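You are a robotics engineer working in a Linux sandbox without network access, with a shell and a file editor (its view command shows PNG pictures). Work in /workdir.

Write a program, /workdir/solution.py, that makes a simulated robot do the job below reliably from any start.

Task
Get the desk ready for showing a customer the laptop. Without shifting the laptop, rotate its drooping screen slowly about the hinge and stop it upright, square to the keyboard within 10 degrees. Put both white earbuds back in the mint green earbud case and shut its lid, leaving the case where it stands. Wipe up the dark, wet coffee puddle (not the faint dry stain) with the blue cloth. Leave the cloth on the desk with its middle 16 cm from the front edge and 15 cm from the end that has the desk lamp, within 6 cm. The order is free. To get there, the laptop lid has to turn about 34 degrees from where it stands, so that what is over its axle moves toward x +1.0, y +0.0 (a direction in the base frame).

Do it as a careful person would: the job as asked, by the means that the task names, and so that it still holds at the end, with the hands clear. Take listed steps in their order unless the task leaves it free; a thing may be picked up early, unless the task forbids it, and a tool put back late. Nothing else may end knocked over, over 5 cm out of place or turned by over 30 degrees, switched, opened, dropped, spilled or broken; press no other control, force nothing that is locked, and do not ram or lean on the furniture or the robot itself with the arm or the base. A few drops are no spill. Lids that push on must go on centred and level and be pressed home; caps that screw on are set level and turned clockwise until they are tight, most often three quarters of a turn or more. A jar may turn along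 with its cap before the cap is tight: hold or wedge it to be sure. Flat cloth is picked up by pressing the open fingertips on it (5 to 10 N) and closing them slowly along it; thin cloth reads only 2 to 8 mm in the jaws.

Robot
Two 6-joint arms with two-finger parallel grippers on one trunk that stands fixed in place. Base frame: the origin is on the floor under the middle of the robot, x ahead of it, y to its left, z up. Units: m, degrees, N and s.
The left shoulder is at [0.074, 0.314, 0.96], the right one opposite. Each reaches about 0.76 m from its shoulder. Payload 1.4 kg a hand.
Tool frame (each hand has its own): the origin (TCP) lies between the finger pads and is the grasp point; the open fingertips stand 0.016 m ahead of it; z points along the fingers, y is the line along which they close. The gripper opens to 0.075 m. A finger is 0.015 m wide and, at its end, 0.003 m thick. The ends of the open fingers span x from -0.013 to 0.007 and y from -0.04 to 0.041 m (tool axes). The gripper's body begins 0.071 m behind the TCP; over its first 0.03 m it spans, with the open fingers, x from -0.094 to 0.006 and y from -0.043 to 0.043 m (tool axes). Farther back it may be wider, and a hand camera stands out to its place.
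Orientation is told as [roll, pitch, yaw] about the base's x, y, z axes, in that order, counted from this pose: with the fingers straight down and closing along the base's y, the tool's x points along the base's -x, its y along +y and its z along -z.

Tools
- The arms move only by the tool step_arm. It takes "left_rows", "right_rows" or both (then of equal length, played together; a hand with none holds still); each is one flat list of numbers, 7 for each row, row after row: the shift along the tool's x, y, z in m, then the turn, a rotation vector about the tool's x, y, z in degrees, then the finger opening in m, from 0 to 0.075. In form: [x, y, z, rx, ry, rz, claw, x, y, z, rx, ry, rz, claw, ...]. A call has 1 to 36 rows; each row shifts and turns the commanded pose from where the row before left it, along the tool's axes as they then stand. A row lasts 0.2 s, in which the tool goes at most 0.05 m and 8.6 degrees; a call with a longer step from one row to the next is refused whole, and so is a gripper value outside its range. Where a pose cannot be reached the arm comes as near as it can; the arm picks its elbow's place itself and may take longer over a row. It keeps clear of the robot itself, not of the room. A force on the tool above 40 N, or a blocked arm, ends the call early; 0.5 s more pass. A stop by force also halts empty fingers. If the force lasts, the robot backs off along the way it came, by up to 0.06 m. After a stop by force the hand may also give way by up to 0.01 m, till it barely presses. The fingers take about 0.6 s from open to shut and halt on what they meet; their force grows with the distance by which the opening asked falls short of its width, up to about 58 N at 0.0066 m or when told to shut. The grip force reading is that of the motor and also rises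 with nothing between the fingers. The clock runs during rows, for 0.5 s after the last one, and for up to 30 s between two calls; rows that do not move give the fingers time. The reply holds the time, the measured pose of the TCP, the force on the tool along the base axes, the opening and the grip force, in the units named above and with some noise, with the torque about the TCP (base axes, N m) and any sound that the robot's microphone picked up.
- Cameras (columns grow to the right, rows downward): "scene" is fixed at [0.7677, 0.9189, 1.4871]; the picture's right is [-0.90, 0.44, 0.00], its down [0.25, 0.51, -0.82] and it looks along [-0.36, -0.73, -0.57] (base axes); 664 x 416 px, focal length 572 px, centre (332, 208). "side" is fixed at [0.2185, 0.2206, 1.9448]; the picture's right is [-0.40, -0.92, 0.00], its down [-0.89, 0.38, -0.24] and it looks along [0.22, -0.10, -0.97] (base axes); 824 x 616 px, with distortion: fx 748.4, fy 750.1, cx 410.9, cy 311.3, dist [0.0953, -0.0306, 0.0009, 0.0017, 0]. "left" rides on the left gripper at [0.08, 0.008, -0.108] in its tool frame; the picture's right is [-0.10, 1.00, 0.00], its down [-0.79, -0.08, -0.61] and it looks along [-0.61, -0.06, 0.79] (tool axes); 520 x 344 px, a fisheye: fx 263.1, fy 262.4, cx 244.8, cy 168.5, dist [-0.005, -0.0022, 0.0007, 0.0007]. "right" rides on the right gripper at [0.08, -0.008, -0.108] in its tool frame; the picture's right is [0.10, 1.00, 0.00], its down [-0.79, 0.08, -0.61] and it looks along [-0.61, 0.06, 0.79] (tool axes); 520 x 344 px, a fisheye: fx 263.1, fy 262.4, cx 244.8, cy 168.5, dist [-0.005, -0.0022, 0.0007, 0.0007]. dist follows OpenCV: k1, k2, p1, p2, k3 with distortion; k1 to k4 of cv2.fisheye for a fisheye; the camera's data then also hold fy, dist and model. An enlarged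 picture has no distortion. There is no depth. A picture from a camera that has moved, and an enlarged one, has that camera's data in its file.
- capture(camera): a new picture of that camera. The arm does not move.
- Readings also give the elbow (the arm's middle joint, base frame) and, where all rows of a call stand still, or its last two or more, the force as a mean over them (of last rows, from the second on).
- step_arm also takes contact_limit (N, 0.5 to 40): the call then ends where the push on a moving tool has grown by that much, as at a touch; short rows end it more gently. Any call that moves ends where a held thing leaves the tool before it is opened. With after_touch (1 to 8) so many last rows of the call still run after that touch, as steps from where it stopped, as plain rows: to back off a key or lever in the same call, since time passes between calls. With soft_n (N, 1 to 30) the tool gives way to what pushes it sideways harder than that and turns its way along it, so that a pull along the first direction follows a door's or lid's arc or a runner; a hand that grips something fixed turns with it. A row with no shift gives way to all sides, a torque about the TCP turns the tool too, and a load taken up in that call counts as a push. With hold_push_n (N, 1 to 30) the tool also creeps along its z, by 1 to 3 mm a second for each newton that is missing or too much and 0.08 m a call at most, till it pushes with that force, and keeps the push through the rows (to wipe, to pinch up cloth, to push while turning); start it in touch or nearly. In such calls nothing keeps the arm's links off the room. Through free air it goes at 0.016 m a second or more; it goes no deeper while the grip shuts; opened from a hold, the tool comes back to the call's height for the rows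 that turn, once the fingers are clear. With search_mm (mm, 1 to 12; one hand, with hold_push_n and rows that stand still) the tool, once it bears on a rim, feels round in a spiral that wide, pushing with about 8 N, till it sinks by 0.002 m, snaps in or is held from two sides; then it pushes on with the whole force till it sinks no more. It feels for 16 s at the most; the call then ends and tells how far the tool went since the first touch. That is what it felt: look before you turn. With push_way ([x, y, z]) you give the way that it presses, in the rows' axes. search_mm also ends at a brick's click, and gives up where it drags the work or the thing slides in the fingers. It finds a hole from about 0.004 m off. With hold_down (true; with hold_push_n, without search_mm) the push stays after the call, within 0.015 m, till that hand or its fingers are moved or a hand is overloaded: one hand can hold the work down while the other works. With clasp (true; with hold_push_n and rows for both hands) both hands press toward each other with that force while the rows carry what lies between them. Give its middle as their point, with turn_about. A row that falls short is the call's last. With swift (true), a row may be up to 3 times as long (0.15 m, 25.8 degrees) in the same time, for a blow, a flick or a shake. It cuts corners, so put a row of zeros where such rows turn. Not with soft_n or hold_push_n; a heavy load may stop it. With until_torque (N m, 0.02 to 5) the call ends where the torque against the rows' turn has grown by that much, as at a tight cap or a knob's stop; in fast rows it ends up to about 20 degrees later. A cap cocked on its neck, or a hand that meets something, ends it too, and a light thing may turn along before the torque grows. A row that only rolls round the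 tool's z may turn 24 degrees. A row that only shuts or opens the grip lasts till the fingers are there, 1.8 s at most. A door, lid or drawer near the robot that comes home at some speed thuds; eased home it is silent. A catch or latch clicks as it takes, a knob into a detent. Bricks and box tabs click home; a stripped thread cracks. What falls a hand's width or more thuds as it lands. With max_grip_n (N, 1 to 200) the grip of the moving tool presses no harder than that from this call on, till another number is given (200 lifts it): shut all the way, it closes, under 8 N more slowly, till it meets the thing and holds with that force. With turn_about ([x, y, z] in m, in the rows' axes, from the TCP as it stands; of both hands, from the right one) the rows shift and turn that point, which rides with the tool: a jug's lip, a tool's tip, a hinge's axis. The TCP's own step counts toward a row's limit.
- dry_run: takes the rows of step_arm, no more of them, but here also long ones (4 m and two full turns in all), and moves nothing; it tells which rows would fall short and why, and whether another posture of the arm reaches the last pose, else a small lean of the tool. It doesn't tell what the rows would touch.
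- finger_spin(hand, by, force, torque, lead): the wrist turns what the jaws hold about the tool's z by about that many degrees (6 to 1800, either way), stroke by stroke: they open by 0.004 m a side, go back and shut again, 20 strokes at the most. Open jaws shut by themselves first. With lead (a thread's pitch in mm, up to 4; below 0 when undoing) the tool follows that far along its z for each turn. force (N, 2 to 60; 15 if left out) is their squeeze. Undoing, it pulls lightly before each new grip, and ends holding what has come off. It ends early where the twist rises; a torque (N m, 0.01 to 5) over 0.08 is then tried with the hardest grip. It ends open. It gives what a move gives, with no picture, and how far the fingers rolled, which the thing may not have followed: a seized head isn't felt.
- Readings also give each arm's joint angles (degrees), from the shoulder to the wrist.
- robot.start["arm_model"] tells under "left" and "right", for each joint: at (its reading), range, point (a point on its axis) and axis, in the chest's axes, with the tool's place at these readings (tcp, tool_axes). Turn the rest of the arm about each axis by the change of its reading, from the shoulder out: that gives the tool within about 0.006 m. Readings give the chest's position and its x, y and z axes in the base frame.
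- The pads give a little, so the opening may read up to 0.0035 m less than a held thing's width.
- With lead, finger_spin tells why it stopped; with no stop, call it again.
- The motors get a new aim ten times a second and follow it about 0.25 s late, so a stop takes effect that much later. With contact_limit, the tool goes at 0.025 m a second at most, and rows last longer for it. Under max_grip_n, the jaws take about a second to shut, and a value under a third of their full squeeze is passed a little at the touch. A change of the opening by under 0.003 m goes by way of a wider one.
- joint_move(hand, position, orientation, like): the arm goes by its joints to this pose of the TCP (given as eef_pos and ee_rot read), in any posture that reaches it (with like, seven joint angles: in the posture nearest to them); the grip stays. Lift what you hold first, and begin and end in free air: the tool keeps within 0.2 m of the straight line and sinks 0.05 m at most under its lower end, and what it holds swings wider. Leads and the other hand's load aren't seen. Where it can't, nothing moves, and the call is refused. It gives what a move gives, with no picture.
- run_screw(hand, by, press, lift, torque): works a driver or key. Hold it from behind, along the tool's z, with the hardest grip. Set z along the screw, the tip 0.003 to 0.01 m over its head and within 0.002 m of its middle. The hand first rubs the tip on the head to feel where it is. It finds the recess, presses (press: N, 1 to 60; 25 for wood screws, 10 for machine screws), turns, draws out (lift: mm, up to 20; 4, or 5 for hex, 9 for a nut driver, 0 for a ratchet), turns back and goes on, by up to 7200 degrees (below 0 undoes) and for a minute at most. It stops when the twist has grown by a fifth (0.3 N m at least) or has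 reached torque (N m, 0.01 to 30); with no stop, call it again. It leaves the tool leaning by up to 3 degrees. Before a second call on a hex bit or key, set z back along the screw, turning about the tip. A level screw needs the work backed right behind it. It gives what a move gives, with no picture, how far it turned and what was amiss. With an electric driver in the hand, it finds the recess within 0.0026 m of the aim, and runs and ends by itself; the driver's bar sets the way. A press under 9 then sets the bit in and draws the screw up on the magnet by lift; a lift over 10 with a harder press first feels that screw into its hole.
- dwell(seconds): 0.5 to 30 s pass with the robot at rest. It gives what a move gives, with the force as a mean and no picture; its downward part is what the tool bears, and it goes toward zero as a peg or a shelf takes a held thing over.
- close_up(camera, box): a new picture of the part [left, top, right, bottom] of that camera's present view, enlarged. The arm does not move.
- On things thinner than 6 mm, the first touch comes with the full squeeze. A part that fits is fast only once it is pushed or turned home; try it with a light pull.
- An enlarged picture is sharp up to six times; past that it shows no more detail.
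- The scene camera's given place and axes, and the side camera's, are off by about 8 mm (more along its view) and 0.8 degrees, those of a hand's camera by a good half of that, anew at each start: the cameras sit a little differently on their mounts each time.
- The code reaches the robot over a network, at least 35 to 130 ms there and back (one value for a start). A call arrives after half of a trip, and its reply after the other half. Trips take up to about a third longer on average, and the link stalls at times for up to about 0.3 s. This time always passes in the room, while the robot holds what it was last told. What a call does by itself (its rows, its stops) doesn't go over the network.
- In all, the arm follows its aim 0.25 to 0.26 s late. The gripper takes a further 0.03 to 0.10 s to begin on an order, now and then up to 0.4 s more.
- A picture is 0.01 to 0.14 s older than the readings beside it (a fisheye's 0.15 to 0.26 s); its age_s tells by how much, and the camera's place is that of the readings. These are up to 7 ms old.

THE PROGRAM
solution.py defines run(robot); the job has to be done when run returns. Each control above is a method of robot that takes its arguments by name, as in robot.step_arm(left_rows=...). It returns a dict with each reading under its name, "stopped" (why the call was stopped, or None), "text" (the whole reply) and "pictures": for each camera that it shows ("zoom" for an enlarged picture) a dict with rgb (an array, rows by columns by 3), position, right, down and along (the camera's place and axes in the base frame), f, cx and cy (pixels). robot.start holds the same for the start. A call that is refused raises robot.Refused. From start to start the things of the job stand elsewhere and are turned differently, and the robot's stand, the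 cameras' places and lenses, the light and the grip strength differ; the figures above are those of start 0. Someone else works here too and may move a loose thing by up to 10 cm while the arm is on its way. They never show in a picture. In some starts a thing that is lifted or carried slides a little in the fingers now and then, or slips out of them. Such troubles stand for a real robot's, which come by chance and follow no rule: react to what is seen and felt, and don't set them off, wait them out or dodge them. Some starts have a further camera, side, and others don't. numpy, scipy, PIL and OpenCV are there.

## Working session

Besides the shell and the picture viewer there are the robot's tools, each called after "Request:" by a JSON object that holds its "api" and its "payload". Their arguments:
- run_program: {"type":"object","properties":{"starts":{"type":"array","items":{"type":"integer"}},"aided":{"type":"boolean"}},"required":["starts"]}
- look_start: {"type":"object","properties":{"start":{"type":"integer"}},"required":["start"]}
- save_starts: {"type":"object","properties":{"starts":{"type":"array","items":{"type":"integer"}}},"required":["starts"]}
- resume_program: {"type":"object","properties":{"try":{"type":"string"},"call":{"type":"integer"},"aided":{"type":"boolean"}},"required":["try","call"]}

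Start 0 reads:
t: 0.0
left_eef_pos: [0.2856, 0.5748, 0.8899]
left_ee_rot: [1.0, -0.6, 0.1]
left_contact_force: [-0.9, 0.1, 0.1]
left_ft_torque: [0.04, -0.01, 0.01]
left_gripper_width: 0.0751
left_grip_force: 0.1
left_joint angles: [-45.4, 26.3, 0.0, 92.7, 59.9, 90.3, -45.3]
left_elbow: [0.1561, 0.3969, 1.1972]
right_eef_pos: [0.3981, -0.2996, 0.8845]
right_ee_rot: [0.4, -0.3, 0.1]
right_contact_force: [-0.4, 0.5, -0.2]
right_ft_torque: [0.01, 0.0, 0.01]
right_gripper_width: 0.0751
right_grip_force: 0.1
right_joint angles: [-0.1, 26.7, 0.0, 93.3, 59.7, 89.6, -0.2]
right_elbow: [0.1991, -0.3, 1.196]
chest position: [-0.0, 0.0001, 0.9601]
chest axes: [[1.0, 0.0, 0.0], [0.0, 1.0, 0.0], [0.0, 0.0, 1.0]]
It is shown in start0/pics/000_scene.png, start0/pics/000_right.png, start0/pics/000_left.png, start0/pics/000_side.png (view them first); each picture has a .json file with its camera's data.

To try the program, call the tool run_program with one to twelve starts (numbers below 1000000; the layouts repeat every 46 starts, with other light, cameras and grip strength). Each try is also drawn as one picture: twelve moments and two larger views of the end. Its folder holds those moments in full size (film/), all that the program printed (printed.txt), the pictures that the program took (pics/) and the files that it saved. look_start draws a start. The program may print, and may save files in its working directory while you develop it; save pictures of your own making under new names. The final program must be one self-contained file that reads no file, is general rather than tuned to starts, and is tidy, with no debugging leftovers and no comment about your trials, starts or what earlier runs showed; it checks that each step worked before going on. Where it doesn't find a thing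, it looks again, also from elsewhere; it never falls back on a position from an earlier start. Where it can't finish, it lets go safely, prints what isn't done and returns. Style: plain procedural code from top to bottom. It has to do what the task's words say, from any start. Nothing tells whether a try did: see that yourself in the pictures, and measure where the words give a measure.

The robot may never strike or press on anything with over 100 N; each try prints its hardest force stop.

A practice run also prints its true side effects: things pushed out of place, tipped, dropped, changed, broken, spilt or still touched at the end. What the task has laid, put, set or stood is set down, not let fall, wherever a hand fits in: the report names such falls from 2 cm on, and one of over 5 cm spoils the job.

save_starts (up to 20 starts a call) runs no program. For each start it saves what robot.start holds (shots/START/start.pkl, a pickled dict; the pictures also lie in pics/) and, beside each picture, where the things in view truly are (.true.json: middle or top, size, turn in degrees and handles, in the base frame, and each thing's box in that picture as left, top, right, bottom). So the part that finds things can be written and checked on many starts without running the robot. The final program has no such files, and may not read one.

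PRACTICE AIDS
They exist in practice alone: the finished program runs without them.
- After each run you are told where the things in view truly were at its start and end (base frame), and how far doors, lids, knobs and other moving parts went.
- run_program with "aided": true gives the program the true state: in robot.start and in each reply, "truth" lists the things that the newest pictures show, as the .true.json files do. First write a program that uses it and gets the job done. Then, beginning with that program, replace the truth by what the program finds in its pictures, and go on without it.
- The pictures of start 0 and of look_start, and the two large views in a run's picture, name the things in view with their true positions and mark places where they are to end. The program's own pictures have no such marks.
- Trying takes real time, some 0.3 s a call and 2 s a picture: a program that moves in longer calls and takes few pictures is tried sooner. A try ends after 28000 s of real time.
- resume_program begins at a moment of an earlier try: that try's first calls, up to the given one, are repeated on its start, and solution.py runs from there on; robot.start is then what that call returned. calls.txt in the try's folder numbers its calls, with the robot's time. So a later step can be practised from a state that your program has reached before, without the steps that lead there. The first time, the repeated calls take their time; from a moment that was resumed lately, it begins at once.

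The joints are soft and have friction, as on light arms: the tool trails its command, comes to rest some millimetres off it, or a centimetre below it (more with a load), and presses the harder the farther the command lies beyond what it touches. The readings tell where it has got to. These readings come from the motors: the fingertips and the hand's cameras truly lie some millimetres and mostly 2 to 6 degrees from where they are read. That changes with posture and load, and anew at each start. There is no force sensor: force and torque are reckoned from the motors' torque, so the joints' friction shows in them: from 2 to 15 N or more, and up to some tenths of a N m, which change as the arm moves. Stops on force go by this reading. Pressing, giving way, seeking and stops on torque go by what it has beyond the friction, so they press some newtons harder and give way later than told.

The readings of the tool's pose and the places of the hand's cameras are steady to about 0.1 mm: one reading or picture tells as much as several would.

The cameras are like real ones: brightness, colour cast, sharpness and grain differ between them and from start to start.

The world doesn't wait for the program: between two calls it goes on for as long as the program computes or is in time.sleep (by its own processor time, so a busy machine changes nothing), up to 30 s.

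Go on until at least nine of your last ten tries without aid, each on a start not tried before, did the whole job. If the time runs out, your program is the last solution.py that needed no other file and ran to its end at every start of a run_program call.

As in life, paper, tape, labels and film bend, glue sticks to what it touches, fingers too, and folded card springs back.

```bash
cd /workdir; ls -laR . | head -50; nproc; free -g; python3 -c "import sys,cv2,numpy,scipy;print(sys.version,cv2.__version__,numpy.__version__,scipy.__version__)"; pip list 2>/dev/null | head -60
```

```text
.:
total 16
drwxr-xr-x  4 agent agent 4096 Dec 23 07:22 .
drwxr-xr-x 22 root  root  4096 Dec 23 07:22 ..
drwxr-xr-x  2 agent agent 4096 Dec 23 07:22 pics
drwxr-xr-x  3 agent agent 4096 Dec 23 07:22 start0

./pics:
total 8
drwxr-xr-x 2 agent agent 4096 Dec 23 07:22 .
drwxr-xr-x 4 agent agent 4096 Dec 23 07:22 ..

./start0:
total 12
drwxr-xr-x 3 agent agent 4096 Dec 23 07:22 .
drwxr-xr-x 4 agent agent 4096 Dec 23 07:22 ..
drwxr-xr-x 2 agent agent 4096 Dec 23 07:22 pics

./start0/pics:
total 1660
drwxr-xr-x 2 agent agent   4096 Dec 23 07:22 .
drwxr-xr-x 3 agent agent   4096 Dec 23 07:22 ..
-rw-r--r-- 1 agent agent    274 Jan  1  1970 000_left.json
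-rw-r--r-- 1 agent agent 259563 Jan  1  1970 000_left.png
-rw-r--r-- 1 agent agent    274 Jan  1  1970 000_right.json
-rw-r--r-- 1 agent agent 271332 Jan  1  1970 000_right.png
-rw-r--r-- 1 agent agent    194 Jan  1  1970 000_scene.json
-rw-r--r-- 1 agent agent 398229 Jan  1  1970 000_scene.png
-rw-r--r-- 1 agent agent    275 Jan  1  1970 000_side.json
-rw-r--r-- 1 agent agent 733550 Jan  1  1970 000_side.png
2
               total        used        free      shared  buff/cache   available
Mem:               3           0           3           0           0           3
Swap:              0           0           0
3.13.15 (main, Aug  5 2026, 12:25:43) [GCC 15.3.0] 4.12.0 2.3.5 1.16.1
```

View /workdir/start0/pics/000_scene.png

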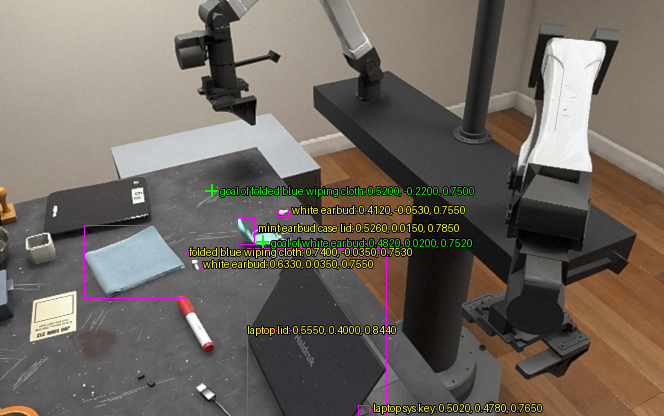

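View /workdir/start0/pics/000_side.png

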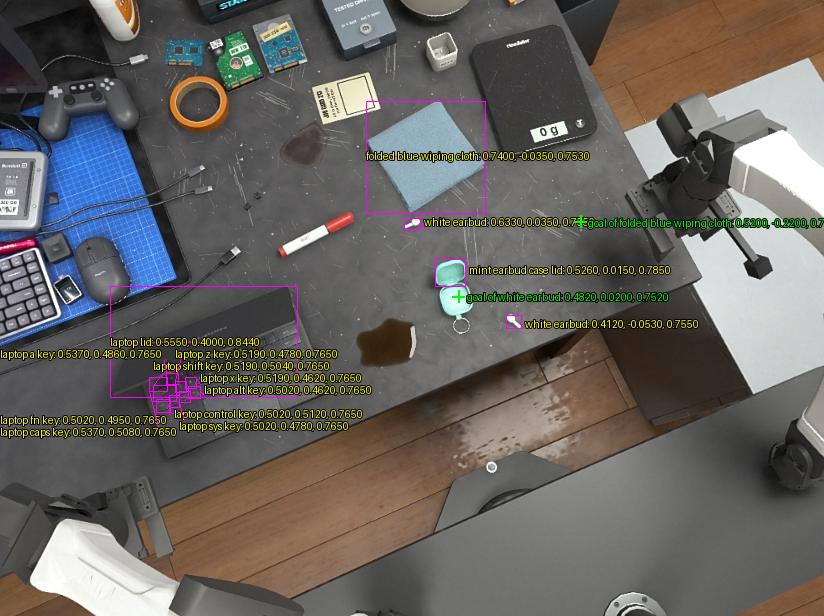

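View /workdir/start0/pics/000_left.png

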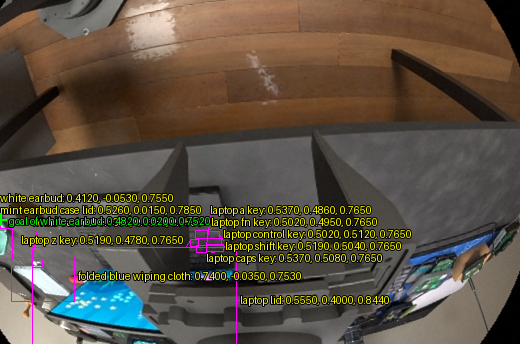

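View /workdir/start0/pics/000_right.png

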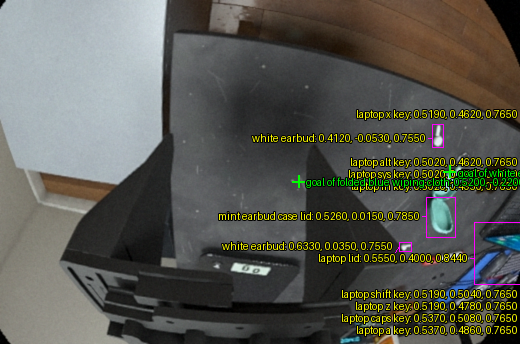

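Request:
{"api": "save_starts", "payload": {"starts": [0,1,2,3,4,5,6,7,8,9,10,11,12,13,14,15,16,17,18,19]}}

```text
shots/0: start.pkl, pics/000_scene.true.json, pics/000_right.true.json, pics/000_left.true.json, pics/000_side.true.json
shots/1: start.pkl, pics/000_scene.true.json, pics/000_right.true.json, pics/000_left.true.json, pics/000_side.true.json
shots/2: start.pkl, pics/000_scene.true.json, pics/000_right.true.json, pics/000_left.true.json, pics/000_side.true.json
shots/3: start.pkl, pics/000_scene.true.json, pics/000_right.true.json, pics/000_left.true.json, pics/000_side.true.json
shots/4: start.pkl, pics/000_scene.true.json, pics/000_right.true.json, pics/000_left.true.json, pics/000_side.true.json
shots/5: start.pkl, pics/000_scene.true.json, pics/000_right.true.json, pics/000_left.true.json, pics/000_side.true.json
shots/6: start.pkl, pics/000_scene.true.json, pics/000_right.true.json, pics/000_left.true.json, pics/000_side.true.json
shots/7: start.pkl, pics/000_scene.true.json, pics/000_right.true.json, pics/000_left.true.json, pics/000_side.true.json
shots/8: start.pkl, pics/000_scene.true.json, pics/000_right.true.json, pics/000_left.true.json, pics/000_side.true.json
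shots/9: start.pkl, pics/000_scene.true.json, pics/000_right.true.json, pics/000_left.true.json, pics/000_side.true.json
shots/10: start.pkl, pics/000_scene.true.json, pics/000_right.true.json, pics/000_left.true.json, pics/000_side.true.json
shots/11: start.pkl, pics/000_scene.true.json, pics/000_right.true.json, pics/000_left.true.json, pics/000_side.true.json
shots/12: start.pkl, pics/000_scene.true.json, pics/000_right.true.json, pics/000_left.true.json, pics/000_side.true.json
shots/13: start.pkl, pics/000_scene.true.json, pics/000_right.true.json, pics/000_left.true.json, pics/000_side.true.json
shots/14: start.pkl, pics/000_scene.true.json, pics/000_right.true.json, pics/000_left.true.json, pics/000_side.true.json
shots/15: start.pkl, pics/000_scene.true.json, pics/000_right.true.json, pics/000_left.true.json, pics/000_side.true.json
shots/16: start.pkl, pics/000_scene.true.json, pics/000_right.true.json, pics/000_left.true.json, pics/000_side.true.json
shots/17: start.pkl, pics/000_scene.true.json, pics/000_right.true.json, pics/000_left.true.json, pics/000_side.true.json
shots/18: start.pkl, pics/000_scene.true.json, pics/000_right.true.json, pics/000_left.true.json, pics/000_side.true.json
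shots/19: start.pkl, pics/000_scene.true.json, pics/000_right.true.json, pics/000_left.true.json, pics/000_side.true.json
```

```bash
cd /workdir; cat start0/pics/*.json; ls -R shots | head -40
```

```text
{"position": [0.2043, 0.5803, 0.9976], "right": [0.0954, 0.9953, 0.0193], "down": [0.782, -0.0869, 0.6171], "along": [0.6158, -0.0439, -0.7866], "f": 263.1, "cx": 244.8, "cy": 168.5, "fy": 262.4, "dist": [-0.005, -0.0022, 0.0007, 0.0007], "model": "fisheye", "age_s": 0.212}{"position": [0.3172, -0.3083, 0.9922], "right": [-0.0997, 0.995, 0.0088], "down": [0.7845, 0.0732, 0.6158], "along": [0.6121, 0.0682, -0.7879], "f": 263.1, "cx": 244.8, "cy": 168.5, "fy": 262.4, "dist": [-0.005, -0.0022, 0.0007, 0.0007], "model": "fisheye", "age_s": 0.226}{"position": [0.7677, 0.9189, 1.4871], "right": [-0.896, 0.444, 0.0], "down": [0.2542, 0.513, -0.8199], "along": [-0.364, -0.7346, -0.5725], "f": 571.5, "cx": 332.0, "cy": 208.0, "age_s": 0.025}{"position": [0.2185, 0.2206, 1.9448], "right": [-0.395, -0.9187, 0.0], "down": [-0.8917, 0.3834, -0.2404], "along": [0.2209, -0.095, -0.9707], "f": 748.4, "cx": 410.9, "cy": 311.3, "fy": 750.1, "dist": [0.0953, -0.0306, 0.0009, 0.0017, 0], "model": "radial", "age_s": 0.021}shots:
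0
1
10
11
12
13
14
15
16
17
18
19
2
3
4
5
6
7
8
9

shots/0:
pics
start.pkl

shots/0/pics:
000_left.json
000_left.png
000_left.true.json
000_right.json
000_right.png
000_right.true.json
000_scene.json
000_scene.png
000_scene.true.json
000_side.json
000_side.png
000_side.true.json
```

```bash
cd /workdir; python3 -c "
import pickle,numpy as np
d=pickle.load(open('shots/0/start.pkl','rb'))
def show(v,ind=0):
    if isinstance(v,dict):
        for k,x in v.items():
            if isinstance(x,(dict,)):
                print(' '*ind,k,':');show(x,ind+2)
            elif isinstance(x,np.ndarray): print(' '*ind,k,x.shape,x.dtype)
            else: print(' '*ind,k,repr(x)[:1500])
show(d)
"; cat shots/0/pics/000_side.true.json
```

```text
 stopped None
 text 't: 0.0\nleft_eef_pos: [0.2856, 0.5748, 0.8899]\nleft_ee_rot: [1.0, -0.6, 0.1]\nleft_contact_force: [-0.9, 0.1, 0.1]\nleft_ft_torque: [0.04, -0.01, 0.01]\nleft_gripper_width: 0.0751\nleft_grip_force: 0.1\nleft_joint angles: [-45.4, 26.3, 0.0, 92.7, 59.9, 90.3, -45.3]\nleft_elbow: [0.1561, 0.3969, 1.1972]\nright_eef_pos: [0.3981, -0.2996, 0.8845]\nright_ee_rot: [0.4, -0.3, 0.1]\nright_contact_force: [-0.4, 0.5, -0.2]\nright_ft_torque: [0.01, 0.0, 0.01]\nright_gripper_width: 0.0751\nright_grip_force: 0.1\nright_joint angles: [-0.1, 26.7, 0.0, 93.3, 59.7, 89.6, -0.2]\nright_elbow: [0.1991, -0.3, 1.196]\nchest position: [-0.0, 0.0001, 0.9601]\nchest axes: [[1.0, 0.0, 0.0], [0.0, 1.0, 0.0], [0.0, 0.0, 1.0]]'
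 t 0.0
 left_eef_pos [0.2856, 0.5748, 0.8899]
 left_ee_rot [1.0, -0.6, 0.1]
 left_contact_force [-0.9, 0.1, 0.1]
 left_ft_torque [0.04, -0.01, 0.01]
 left_gripper_width 0.0751
 left_grip_force 0.1
 left_joint angles [-45.4, 26.3, 0.0, 92.7, 59.9, 90.3, -45.3]
 left_elbow [0.1561, 0.3969, 1.1972]
 right_eef_pos [0.3981, -0.2996, 0.8845]
 right_ee_rot [0.4, -0.3, 0.1]
 right_contact_force [-0.4, 0.5, -0.2]
 right_ft_torque [0.01, 0.0, 0.01]
 right_gripper_width 0.0751
 right_grip_force 0.1
 right_joint angles [-0.1, 26.7, 0.0, 93.3, 59.7, 89.6, -0.2]
 right_elbow [0.1991, -0.3, 1.196]
 chest position [-0.0, 0.0001, 0.9601]
 chest axes [[1.0, 0.0, 0.0], [0.0, 1.0, 0.0], [0.0, 0.0, 1.0]]
 pictures :
   scene :
     position (3,) float64
     right (3,) float64
     down (3,) float64
     along (3,) float64
     f 571.5
     cx 332.0
     cy 208.0
     age_s 0.025
     rgb (416, 664, 3) uint8
   right :
     position (3,) float64
     right (3,) float64
     down (3,) float64
     along (3,) float64
     f 263.1
     cx 244.8
     cy 168.5
     fy 262.4
     dist (4,) float64
     model 'fisheye'
     age_s 0.226
     rgb (344, 520, 3) uint8
   left :
     position (3,) float64
     right (3,) float64
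     down (3,) float64
     along (3,) float64
     f 263.1
     cx 244.8
     cy 168.5
     fy 262.4
     dist (4,) float64
     model 'fisheye'
     age_s 0.212
     rgb (344, 520, 3) uint8
   side :
     position (3,) float64
     right (3,) float64
     down (3,) float64
     along (3,) float64
     f 748.4
     cx 410.9
     cy 311.3
     fy 750.1
     dist (5,) float64
     model 'radial'
     age_s 0.021
     rgb (616, 824, 3) uint8
 arm_model :
   left :
     at [-45.41, 26.26, 0.0, 92.72, 59.94, 90.28, -45.29]
     range [[-148.0, 173.0], [-88.0, 118.0], [0.0, 0.0], [2.0, 175.0], [-88.0, 88.0], [2.0, 178.0], [-118.0, 118.0]]
     point [[0.06, 0.3, -0.0409], [0.0741, 0.3142, 0.0], [0.0741, 0.3142, 0.0], [0.1561, 0.3974, 0.2368], [0.3269, 0.5707, 0.1706], [0.3556, 0.5999, 0.0973], [0.3282, 0.5724, 0.0613]]
     axis [[0.0, 0.0, -1.0], [-0.7121, 0.702, 0.0], [0.0, 0.0, 0.0], [-0.7121, 0.702, 0.0], [-0.7121, 0.702, 0.0], [0.7019, 0.712, 0.019], [-0.0098, -0.017, 0.9998]]
     slides [False, False, False, False, False, False, False]
     tcp [0.2855, 0.5745, -0.0701]
     tool_axes [[-1.0, -0.002, -0.0098], [-0.0022, 0.9999, 0.017], [0.0098, 0.017, -0.9998]]
   right :
     at [-0.12, 26.75, 0.0, 93.3, 59.66, 89.57, -0.25]
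     range [[-148.0, 173.0], [-88.0, 118.0], [0.0, 0.0], [2.0, 175.0], [-88.0, 88.0], [2.0, 178.0], [-118.0, 118.0]]
     point [[0.06, -0.3, -0.0409], [0.08, -0.3, 0.0], [0.08, -0.3, 0.0], [0.1988, -0.3003, 0.2358], [0.4409, -0.3008, 0.165], [0.4808, -0.3009, 0.0912], [0.4415, -0.3006, 0.0557]]
     axis [[0.0, 0.0, 1.0], [0.0022, 1.0, 0.0], [0.0, 0.0, 0.0], [0.0022, 1.0, 0.0], [0.0022, 1.0, 0.0], [-1.0, 0.0022, -0.005], [0.0051, 0.0075, -1.0]]
     slides [False, False, False, False, False, False, False]
     tcp [0.3981, -0.2997, -0.0755]
     tool_axes [[-1.0, -0.0021, -0.0051], [-0.0022, 1.0, 0.0075], [0.0051, 0.0075, -1.0]]
{"time_s": 0.0, "things": [{"name": "laptop lid", "centre": [0.555, 0.4, 0.844], "handles": [[0.504, 0.4, 0.919]], "moves": "turns", "axis": [0.0, 1.0, 0.0], "pivot": [0.604, 0.4, 0.767], "now": 55.9, "shut_open": [0.0, 115.0], "box": [110, 286, 297, 397]}, {"name": "white earbud", "centre": [0.412, -0.053, 0.755], "size": [0.012, 0.028, 0.011], "yaw": -67.0, "tilt": 0, "foot_top_z": [0.75, 0.761], "box": [506, 315, 521, 328]}, {"name": "mint earbud case", "top": [0.482, 0.02, 0.752], "size": [0.042, 0.044], "yaw": -97.0}, {"name": "white earbud", "centre": [0.633, 0.035, 0.755], "size": [0.012, 0.028, 0.011], "yaw": -179.0, "tilt": 0, "foot_top_z": [0.75, 0.761], "box": [404, 218, 420, 229]}, {"name": "mint earbud case lid", "centre": [0.526, 0.015, 0.785], "handles": [[0.528, 0.015, 0.812]], "moves": "turns", "axis": [0.11, 0.99, 0.0], "pivot": [0.508, 0.017, 0.763], "now": 110.5, "shut_open": [0.0, 125.0], "box": [435, 259, 465, 286]}, {"name": "folded blue wiping cloth", "centre": [0.74, -0.035, 0.753], "corners": [[0.827, -0.098, 0.751], [0.802, 0.049, 0.751], [0.653, 0.029, 0.751], [0.679, -0.12, 0.751]], "top_z": 0.765, "own_corners": [[0.653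, 0.029, 0.751], [0.653, 0.022, 0.753], [0.657, 0.024, 0.754], [0.661, 0.027, 0.756]], "lies_open": 0.27, "box": [366, 101, 485, 213]}, {"name": "desk front corner", "top": [0.5, -0.1, 0.75], "size": [0.48, 0.25], "yaw": -90.0}, {"name": "laptop control key", "centre": [0.502, 0.512, 0.765], "handles": [[0.502, 0.512, 0.766]], "moves": "slides", "axis": [0.0, 0.0, -1.0], "now": -0.0, "shut_open": [0.0, 0.001], "box": [156, 399, 170, 412]}, {"name": "laptop fn key", "centre": [0.502, 0.495, 0.765], "handles": [[0.502, 0.495, 0.766]], "moves": "slides", "axis": [0.0, 0.0, -1.0], "now": -0.0, "shut_open": [0.0, 0.001], "box": [169, 395, 179, 407]}, {"name": "laptop sys key", "centre": [0.502, 0.478, 0.765], "handles": [[0.502, 0.478, 0.766]], "moves": "slides", "axis": [0.0, 0.0, -1.0], "now": -0.0, "shut_open": [0.0, 0.001], "box": [179, 391, 190, 402]}, {"name": "laptop alt key", "centre": [0.502, 0.462, 0.765], "handles": [[0.502, 0.462, 0.766]], "moves": "slides", "axis": [0.0, 0.0, -1.0], "now": -0.0, "shut_open": [0.0, 0.001], "box": [188, 386, 200, 398]}, {"name": "laptop shift key", "centre": [0.519, 0.504, 0.765], "handles": [[0.519, 0.504, 0.766]], "moves": "slides", "axis": [0.0, 0.0, -1.0], "now": -0.0, "shut_open": [0.0, 0.001], "box": [153, 385, 176, 401]}, {"name": "laptop z key", "centre": [0.519, 0.478, 0.765], "handles": [[0.519, 0.478, 0.766]], "moves": "slides", "axis": [0.0, 0.0, -1.0], "now": -0.0, "shut_open": [0.0, 0.001], "box": [175, 381, 186, 392]}, {"name": "laptop x key", "centre": [0.519, 0.462, 0.765], "handles": [[0.519, 0.462, 0.766]], "moves": "slides", "axis": [0.0, 0.0, -1.0], "now": -0.0, "shut_open": [0.0, 0.001], "box": [185, 377, 196, 388]}, {"name": "laptop caps key", "centre": [0.537, 0.508, 0.765], "handles": [[0.537, 0.508, 0.766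]], "moves": "slides", "axis": [0.0, 0.0, -1.0], "now": -0.0, "shut_open": [0.0, 0.001], "box": [149, 377, 167, 391]}, {"name": "laptop a key", "centre": [0.537, 0.486, 0.765], "handles": [[0.537, 0.486, 0.766]], "moves": "slides", "axis": [0.0, 0.0, -1.0], "now": -0.0, "shut_open": [0.0, 0.001], "box": [166, 373, 178, 384]}]}
```

Request:
{"api": "save_starts", "payload": {"starts": [20,21,22,23,24,25,26,27,28,29]}}

```text
shots/20: start.pkl, pics/000_scene.true.json, pics/000_right.true.json, pics/000_left.true.json, pics/000_side.true.json
shots/21: start.pkl, pics/000_scene.true.json, pics/000_right.true.json, pics/000_left.true.json, pics/000_side.true.json
shots/22: start.pkl, pics/000_scene.true.json, pics/000_right.true.json, pics/000_left.true.json, pics/000_side.true.json
shots/23: start.pkl, pics/000_scene.true.json, pics/000_right.true.json, pics/000_left.true.json, pics/000_side.true.json
shots/24: start.pkl, pics/000_scene.true.json, pics/000_right.true.json, pics/000_left.true.json, pics/000_side.true.json
shots/25: start.pkl, pics/000_scene.true.json, pics/000_right.true.json, pics/000_left.true.json, pics/000_side.true.json
shots/26: start.pkl, pics/000_scene.true.json, pics/000_right.true.json, pics/000_left.true.json, pics/000_side.true.json
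shots/27: start.pkl, pics/000_scene.true.json, pics/000_right.true.json, pics/000_left.true.json, pics/000_side.true.json
shots/28: start.pkl, pics/000_scene.true.json, pics/000_right.true.json, pics/000_left.true.json, pics/000_side.true.json
shots/29: start.pkl, pics/000_scene.true.json, pics/000_right.true.json, pics/000_left.true.json, pics/000_side.true.json
```

```bash
cd /workdir; mkdir -p dev view; cat > dev/summ.py <<'E'
import pickle,json,glob,sys,os,numpy as np
for s in sorted(int(x) for x in os.listdir('shots')):
    d=pickle.load(open(f'shots/{s}/start.pkl','rb'))
    th={}
    for f in glob.glob(f'shots/{s}/pics/*.true.json'):
        for t in json.load(open(f))['things']:
            k=t['name']
            if 'key' in k: continue
            if k=='white earbud': k+=str(t['centre'])
            th[k]=t
    print('==',s,list(d['pictures']),'scene',d['pictures']['scene']['position'],'side',d['pictures'].get('side',{}).get('position'),'L',d['left_eef_pos'],'R',d['right_eef_pos'],d['chest position'])
    for k in sorted(th):
        t=th[k]
        print('   ',t['name'],{a:b for a,b in t.items() if a in('centre','top','yaw','pivot','now','axis','size','tilt')})
E
python3 dev/summ.py | head -120
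```

```text
== 0 ['scene', 'right', 'left', 'side'] scene [0.7677 0.9189 1.4871] side [0.2185 0.2206 1.9448] L [0.2856, 0.5748, 0.8899] R [0.3981, -0.2996, 0.8845] [-0.0, 0.0001, 0.9601]
    desk front corner {'top': [0.5, -0.1, 0.75], 'size': [0.48, 0.25], 'yaw': -90.0}
    folded blue wiping cloth {'centre': [0.74, -0.035, 0.753]}
    laptop lid {'centre': [0.555, 0.4, 0.844], 'axis': [0.0, 1.0, 0.0], 'pivot': [0.604, 0.4, 0.767], 'now': 55.9}
    mint earbud case {'top': [0.482, 0.02, 0.752], 'size': [0.042, 0.044], 'yaw': -97.0}
    mint earbud case lid {'centre': [0.526, 0.015, 0.785], 'axis': [0.11, 0.99, 0.0], 'pivot': [0.508, 0.017, 0.763], 'now': 110.5}
    white earbud {'centre': [0.412, -0.053, 0.755], 'size': [0.012, 0.028, 0.011], 'yaw': -67.0, 'tilt': 0}
    white earbud {'centre': [0.633, 0.035, 0.755], 'size': [0.012, 0.028, 0.011], 'yaw': -179.0, 'tilt': 0}
== 1 ['scene', 'right', 'left', 'side'] scene [0.5653 0.9478 1.5146] side [0.4955 0.0742 1.9868] L [0.2818, 0.5756, 0.8877] R [0.3974, -0.3015, 0.8845] [0.0002, 0.0002, 0.96]
    desk front corner {'top': [0.45, -0.1, 0.75], 'size': [0.48, 0.25], 'yaw': -90.0}
    folded blue wiping cloth {'centre': [0.69, -0.035, 0.753]}
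    kitchen scale tare button {'centre': [0.633, -0.299, 0.769], 'axis': [0.0, 0.0, -1.0], 'now': -0.0}
    laptop lid {'centre': [0.505, 0.4, 0.844], 'axis': [0.0, 1.0, 0.0], 'pivot': [0.554, 0.4, 0.767], 'now': 55.9}
    mint earbud case {'top': [0.365, -0.008, 0.752], 'size': [0.042, 0.044], 'yaw': -72.0}
    mint earbud case lid {'centre': [0.407, 0.006, 0.785], 'axis': [-0.31, 0.95, 0.0], 'pivot': [0.39, 0.0, 0.763], 'now': 110.5}
    white earbud {'centre': [0.416, -0.085, 0.755], 'size': [0.012, 0.028, 0.011], 'yaw': 65.0, 'tilt': 0}
    white earbud {'centre': [0.559, 0.069, 0.755], 'size': [0.012, 0.028, 0.011], 'yaw': -100.0, 'tilt': 0}
== 2 ['scene', 'right', 'left', 'side'] scene [1.1036 0.1169 1.7035] side [0.089 0.23  1.915] L [0.2974, 0.5641, 0.8881] R [0.398, -0.3005, 0.8855] [0.0001, -0.0, 0.9599]
    desk front corner {'top': [0.45, -0.1, 0.75], 'size': [0.48, 0.25], 'yaw': -90.0}
    folded blue wiping cloth {'centre': [0.69, -0.035, 0.753]}
    laptop lid {'centre': [0.505, 0.4, 0.844], 'axis': [0.0, 1.0, 0.0], 'pivot': [0.554, 0.4, 0.767], 'now': 55.9}
    mint earbud case {'centre': [0.386, -0.11, 0.757], 'size': [0.05, 0.06, 0.013], 'yaw': 129.0, 'tilt': 0}
    mint earbud case lid {'centre': [0.348, -0.14, 0.785], 'axis': [0.63, -0.78, 0.0], 'pivot': [0.363, -0.128, 0.763], 'now': 110.5}
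    white earbud {'centre': [0.515, -0.018, 0.755], 'size': [0.012, 0.028, 0.011], 'yaw': 128.0, 'tilt': 0}
    white earbud {'centre': [0.55, 0.121, 0.755], 'size': [0.012, 0.028, 0.011], 'yaw': 22.0, 'tilt': 0}
== 3 ['scene', 'right', 'left', 'side'] scene [1.2953 0.133  1.565 ] side [0.1819 0.1223 1.9458] L [0.3191, 0.5429, 0.8934] R [0.3969, -0.3012, 0.8842] [-0.0001, -0.0001, 0.96]
    desk front corner {'top': [0.5, -0.15, 0.75], 'size': [0.48, 0.25], 'yaw': -90.0}
    earbud case ring {'centre': [0.465, -0.122, 0.752], 'axis': [0.67, 0.74, 0.0], 'pivot': [0.475, -0.13, 0.753], 'now': -0.0}
    folded blue wiping cloth {'centre': [0.74, -0.085, 0.753]}
    laptop lid {'centre': [0.555, 0.35, 0.844], 'axis': [0.0, 1.0, 0.0], 'pivot': [0.604, 0.35, 0.767], 'now': 55.9}
    mint earbud case {'centre': [0.492, -0.152, 0.757], 'size': [0.05, 0.06, 0.013], 'yaw': -132.0, 'tilt': 0}
    mint earbud case lid {'centre': [0.528, -0.184, 0.785], 'axis': [0.67, 0.74, 0.0], 'pivot': [0.514, -0.171, 0.763], 'now': 110.5}
    white earbud {'centre': [0.523, 0.045, 0.755], 'size': [0.012, 0.028, 0.011], 'yaw': 170.0, 'tilt': 0}
    white earbud {'centre': [0.567, 0.087, 0.755], 'size': [0.012, 0.028, 0.011], 'yaw': -132.0, 'tilt': 0}
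== 4 ['scene', 'right', 'left', 'side'] scene [ 0.9564 -0.1256  1.7829] side [ 0.2195 -0.0283  1.9564] L [0.2857, 0.5732, 0.8872] R [0.3976, -0.3021, 0.8843] [-0.0001, 0.0, 0.96]
    desk front corner {'top': [0.45, -0.1, 0.75], 'size': [0.48, 0.25], 'yaw': -90.0}
    folded blue wiping cloth {'centre': [0.69, -0.035, 0.753]}
    laptop lid {'centre': [0.505, 0.4, 0.844], 'axis': [0.0, 1.0, 0.0], 'pivot': [0.554, 0.4, 0.767], 'now': 55.9}
    mint earbud case {'top': [0.359, -0.062, 0.752], 'size': [0.042, 0.044], 'yaw': 134.0}
    mint earbud case lid {'centre': [0.327, -0.093, 0.785], 'axis': [0.7, -0.71, 0.0], 'pivot': [0.34, -0.08, 0.763], 'now': 110.5}
    white earbud {'centre': [0.393, 0.014, 0.755], 'size': [0.012, 0.028, 0.011], 'yaw': -166.0, 'tilt': 0}
    white earbud {'centre': [0.543, 0.102, 0.755], 'size': [0.012, 0.028, 0.011], 'yaw': 22.0, 'tilt': 0}
== 5 ['scene', 'right', 'left', 'side'] scene [ 1.2543 -0.2875  1.5115] side [ 0.4576 -0.0184  1.9705] L [0.3357, 0.5272, 0.8886] R [0.3938, -0.3026, 0.8848] [0.0, 0.0, 0.9599]
    desk front corner {'top': [0.5, -0.15, 0.75], 'size': [0.48, 0.25], 'yaw': -90.0}
    earbud case ring {'centre': [0.554, -0.195, 0.752], 'axis': [0.54, -0.84, 0.0], 'pivot': [0.543, -0.202, 0.753], 'now': -0.0}
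    folded blue wiping cloth {'centre': [0.74, -0.085, 0.753]}
    laptop lid {'centre': [0.555, 0.35, 0.844], 'axis': [0.0, 1.0, 0.0], 'pivot': [0.604, 0.35, 0.767], 'now': 55.9}
    mint earbud case {'centre': [0.518, -0.213, 0.757], 'size': [0.05, 0.06, 0.013], 'yaw': 123.0, 'tilt': 0}
    mint earbud case lid {'centre': [0.477, -0.239, 0.785], 'axis': [0.54, -0.84, 0.0], 'pivot': [0.493, -0.229, 0.763], 'now': 110.5}
    white earbud {'centre': [0.452, -0.133, 0.755], 'size': [0.012, 0.028, 0.011], 'yaw': -31.0, 'tilt': 0}
    white earbud {'centre': [0.615, 0.022, 0.755], 'size': [0.012, 0.028, 0.011], 'yaw': -98.0, 'tilt': 0}
== 6 ['scene', 'right', 'left', 'side'] scene [ 1.1399 -0.0907  1.7049] side [ 0.5898 -0.0844  1.9469] L [0.2966, 0.5673, 0.8885] R [0.3974, -0.2994, 0.8852] [-0.0, -0.0, 0.96]
    desk front corner {'top': [0.5, -0.1, 0.75], 'size': [0.48, 0.25], 'yaw': -90.0}
    folded blue wiping cloth {'centre': [0.74, -0.035, 0.753]}
    laptop lid {'centre': [0.555, 0.4, 0.844], 'axis': [0.0, 1.0, 0.0], 'pivot': [0.604, 0.4, 0.767], 'now': 55.9}
    mint earbud case {'top': [0.508, -0.059, 0.752], 'size': [0.042, 0.044], 'yaw': 104.0}
    mint earbud case lid {'centre': [0.465, -0.07, 0.785], 'axis': [0.24, -0.97, 0.0], 'pivot': [0.483, -0.065, 0.763], 'now': 110.5}
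    white earbud {'centre': [0.371, -0.024, 0.755], 'size': [0.012, 0.028, 0.011], 'yaw': -9.0, 'tilt': 0}
    white earbud {'centre': [0.634, 0.065, 0.755], 'size': [0.012, 0.028, 0.011], 'yaw': 107.0, 'tilt': 0}
== 7 ['scene', 'right', 'left', 'side'] scene [-0.1669 -0.8224  2.046 ] side [0.2132 0.177  1.8768] L [0.397, 0.2992, 0.8855] R [0.3989, -0.3023, 0.8846] [-0.0001, -0.0001, 0.9598]
    desk front corner {'top': [0.212, -0.354, 0.75], 'size': [0.48, 0.25], 'yaw': -135.0}
    earbud case ring {'centre': [0.246, -0.466, 0.752], 'axis': [-0.99, 0.15, 0.0], 'pivot': [0.248, -0.454, 0.753], 'now': -0.0}
    folded blue wiping cloth {'centre': [0.428, -0.477, 0.753]}
    laptop lid {'centre': [0.604, -0.039, 0.844], 'axis': [0.71, 0.71, 0.0], 'pivot': [0.639, -0.074, 0.767], 'now': 55.9}
    marker pen {'centre': [0.541, -0.272, 0.759], 'size': [0.135, 0.02, 0.018], 'yaw': -129.0, 'tilt': 0}
    mint earbud case {'centre': [0.256, -0.427, 0.757], 'size': [0.05, 0.06, 0.013], 'yaw': -9.0, 'tilt': 0}
    mint earbud case lid {'centre': [0.263, -0.379, 0.785], 'axis': [-0.99, 0.15, 0.0], 'pivot': [0.261, -0.398, 0.763], 'now': 110.5}
    white earbud {'centre': [0.345, -0.245, 0.755], 'size': [0.012, 0.028, 0.011], 'yaw': -158.0, 'tilt': 0}
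    white earbud {'centre': [0.435, -0.269, 0.755], 'size': [0.012, 0.028, 0.011], 'yaw': -12.0, 'tilt': 0}
== 8 ['scene', 'right', 'left', 'side'] scene [1.0025 0.2732 1.7853] side [0.255  0.3062 1.9304] L [0.2871, 0.5723, 0.8864] R [0.396, -0.2976, 0.8841] [0.0, -0.0, 0.96]
    desk front corner {'top': [0.45, -0.1, 0.75], 'size': [0.48, 0.25], 'yaw': -90.0}
    folded blue wiping cloth {'centre': [0.69, -0.035, 0.753]}
    laptop lid {'centre': [0.505, 0.4, 0.844], 'axis': [0.0, 1.0, 0.0], 'pivot': [0.554, 0.4, 0.767], 'now': 55.9}
    mint earbud case {'top': [0.503, -0.025, 0.752], 'size': [0.042, 0.044], 'yaw': 105.0}
    mint earbud case lid {'centre': [0.46, -0.037, 0.785], 'axis': [0.26, -0.96, 0.0], 'pivot': [0.478, -0.032, 0.763], 'now': 110.5}
    white earbud {'centre': [0.404, -0.077, 0.755], 'size': [0.012, 0.028, 0.011], 'yaw': -17.0, 'tilt': 0}
    white earbud {'centre': [0.556, 0.109, 0.755], 'size': [0.012, 0.028, 0.011], 'yaw': -62.0, 'tilt': 0}
== 9 ['scene', 'right', 'left', 'side'] scene [ 1.0405 -0.4127  1.555 ] side [0.3037 0.3675 1.9265] L [0.3013, 0.5606, 0.8883] R [0.3988, -0.3001, 0.8856] [0.0, 0.0001, 0.9602]
    desk front corner {'top': [0.45, -0.1, 0.75], 'size': [0.48, 0.25], 'yaw': -90.0}
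    folded blue wiping cloth {'centre': [0.69, -0.035, 0.753]}
    laptop lid {'centre': [0.505, 0.4, 0.844], 'axis': [0.0, 1.0, 0.0], 'pivot': [0.554, 0.4, 0.767], 'now': 55.9}
    mint earbud case {'centre': [0.439, -0.119, 0.757], 'size': [0.05, 0.06, 0.013], 'yaw': -172.0, 'tilt': 0}
    mint earbud case lid {'centre': [0.445, -0.167, 0.785], 'axis': [0.99, 0.13, 0.0], 'pivot': [0.442, -0.149, 0.763], 'now': 110.5}
    white earbud {'centre': [0.401, -0.01, 0.755], 'size': [0.012, 0.028, 0.011], 'yaw': 163.0, 'tilt': 0}
    white earbud {'centre': [0.444, 0.061, 0.755], 'size': [0.012, 0.028, 0.011], 'yaw': 37.0, 'tilt': 0}
== 10 ['scene', 'right', 'left', 'side'] scene [0.1969 0.4611 1.7343] side [0.5863 0.1769 2.2342] L [0.3088, 0.3003, 0.8862] R [0.3976, -0.301, 0.8849] [0.0001, -0.0, 0.9601]
    desk front corner {'top': [0.45, -0.15, 0.75], 'size': [0.48, 0.25], 'yaw': -90.0}
    folded blue wiping cloth {'centre': [0.69, -0.085, 0.753]}
    laptop lid {'centre': [0.505, 0.35, 0.844], 'axis': [0.0, 1.0, 0.0], 'pivot': [0.554, 0.35, 0.767], 'now': 55.9}
    mint earbud case {'top': [0.409, -0.063, 0.752], 'size': [0.042, 0.044], 'yaw': 132.0}
    mint earbud case lid {'centre': [0.376, -0.093, 0.785], 'axis': [0.67, -0.74, 0.0], 'pivot': [0.39, -0.08, 0.763], 'now': 110.5}
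    white earbud {'centre': [0.487, -0.009, 0.755], 'size': [0.012, 0.028, 0.011], 'yaw': 19.0, 'tilt': 0}
    white earbud {'centre': [0.556, 0.015, 0.755], 'size': [0.012, 0.028, 0.011], 'yaw': -66.0, 'tilt': 0}
== 11 ['scene', 'right', 'left', 'side'] scene [ 0.8379 -0.5912  1.5091] side [0.447  0.2488 1.9574] L [0.2957, 0.5655, 0.8969] R [0.3994, -0.3007, 0.8877] [-0.0, -0.0002, 0.9602]
    desk front corner {'top': [0.4, -0.1, 0.75], 'size': [0.48, 0.25], 'yaw': -90.0}
    folded blue wiping cloth {'centre': [0.64, -0.035, 0.753]}
    laptop lid {'centre': [0.455, 0.4, 0.844], 'axis': [0.0, 1.0, 0.0], 'pivot': [0.504, 0.4, 0.767], 'now': 55.9}
    mint earbud case {'top': [0.476, -0.095, 0.752], 'size': [0.042, 0.044], 'yaw': -24.0}
    mint earbud case lid {'centre': [0.494, -0.054, 0.785], 'axis': [-0.91, 0.41, 0.0], 'pivot': [0.487, -0.071, 0.763], 'now': 110.5}
    white earbud {'centre': [0.327, -0.056, 0.755], 'size': [0.012, 0.028, 0.011], 'yaw': -136.0, 'tilt': 0}
    white earbud {'centre': [0.489, 0.081, 0.755], 'size': [0.012, 0.028, 0.011], 'yaw': 149.0, 'tilt': 0}
== 12 ['scene', 'right', 'left', 'side'] scene [0.3591 0.8323 1.6298] side [0.2107 0.2051 1.9298] L [0.3055, 0.5574, 0.8864] R [0.3973, -0.3033, 0.8845] [0.0002, -0.0002, 0.96]
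    desk front corner {'top': [0.45, -0.1, 0.75], 'size': [0.48, 0.25], 'yaw': -90.0}
    folded blue wiping cloth {'centre': [0.69, -0.035, 0.753]}
    laptop lid {'centre': [0.505, 0.4, 0.844], 'axis': [0.0, 1.0, 0.0], 'pivot': [0.554, 0.4, 0.767], 'now': 55.9}
    mint earbud case {'top': [0.462, -0.127, 0.752], 'size': [0.042, 0.044], 'yaw': 77.0}
    mint earbud case lid {'centre': [0.418, -0.117, 0.785], 'axis': [-0.22, -0.97, 0.0], 'pivot': [0.437, -0.121, 0.763], 'now': 110.5}
    white earbud {'centre': [0.375, -0.037, 0.755], 'size': [0.012, 0.028, 0.011], 'yaw': -131.0, 'tilt': 0}
    white earbud {'centre': [0.574, 0.053, 0.755], 'size': [0.012, 0.028, 0.011], 'yaw': -106.0, 'tilt': 0}
== 13 ['scene', 'right', 'left', 'side'] scene [1.0641 0.5518 2.0732] side [0.3017 0.1794 1.9891] L [0.2837, 0.5747, 0.8872] R [0.398, -0.3028, 0.8843] [0.0001, 0.0, 0.96]
    desk front corner {'top': [0.45, -0.1, 0.75], 'size': [0.48, 0.25], 'yaw': -90.0}
    folded blue wiping cloth {'centre': [0.69, -0.035, 0.753]}
    laptop lid {'centre': [0.505, 0.4, 0.844], 'axis': [0.0, 1.0, 0.0], 'pivot': [0.554, 0.4, 0.767], 'now': 55.9}
    mint earbud case {'top': [0.346, -0.04, 0.752], 'size': [0.042, 0.044], 'yaw': -49.0}
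    mint earbud case lid {'centre': [0.38, -0.011, 0.785], 'axis': [-0.65, 0.76, 0.0], 'pivot': [0.366, -0.023, 0.763], 'now': 110.5}
    white earbud {'centre': [0.491, -0.058, 0.755], 'size': [0.012, 0.028, 0.011], 'yaw': -9.0, 'tilt': 0}
    white earbud {'centre': [0.548, 0.118, 0.755], 'size': [0.012, 0.028, 0.011], 'yaw': 94.0, 'tilt': 0}
== 14 ['scene', 'right', 'left', 'side'] scene [ 1.196  -0.2657  1.4694] side [0.4648 0.1885 1.9714] L [0.2966, 0.5643, 0.8872] R [0.3973, -0.3004, 0.8849] [0.0, 0.0001, 0.96]
    desk front corner {'top': [0.45, -0.1, 0.75], 'size': [0.48, 0.25], 'yaw': -90.0}
    folded blue wiping cloth {'centre': [0.69, -0.035, 0.753]}Traceback (most recent call last):
  File "/workdir/dev/summ.py", line 14, in <module>
    print('   ',t['name'],{a:b for a,b in t.items() if a in('centre','top','yaw','pivot','now','axis','size','tilt')})
    ~~~~~^^^^^^^^^^^^^^^^^^^^^^^^^^^^^^^^^^^^^^^^^^^^^^^^^^^^^^^^^^^^^^^^^^^^^^^^^^^^^^^^^^^^^^^^^^^^^^^^^^^^^^^^^^^^^
BrokenPipeError: [Errno 32] Broken pipe
```

```bash
cd /workdir; cat > dev/sheet.py <<'E'
import pickle,sys,numpy as np,cv2
cam=sys.argv[1]; ss=[int(x) for x in sys.argv[3:]]
ims=[]
for s in ss:
    d=pickle.load(open(f'shots/{s}/start.pkl','rb'))
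    if cam not in d['pictures']: continue
    im=d['pictures'][cam]['rgb'][:,:,::-1].copy()
    im=cv2.resize(im,(640,int(640*im.shape[0]/im.shape[1])),interpolation=cv2.INTER_AREA)
    cv2.putText(im,str(s),(5,25),0,0.9,(0,255,255),2)
    ims.append(im)
h=max(i.shape[0] for i in ims)
ims=[np.pad(i,((0,h-i.shape[0]),(0,0),(0,0))) for i in ims]
while len(ims)%3: ims.append(np.zeros_like(ims[0]))
cv2.imwrite(sys.argv[2],np.vstack([np.hstack(ims[i:i+3]) for i in range(0,len(ims),3)]))
E
python3 dev/sheet.py side view/a.png 0 1 2 3 4 5 6 7 8; python3 dev/sheet.py scene view/b.png 0 1 2 3 4 5 6 7 8 9 10 11
```

```text
(no output)
```

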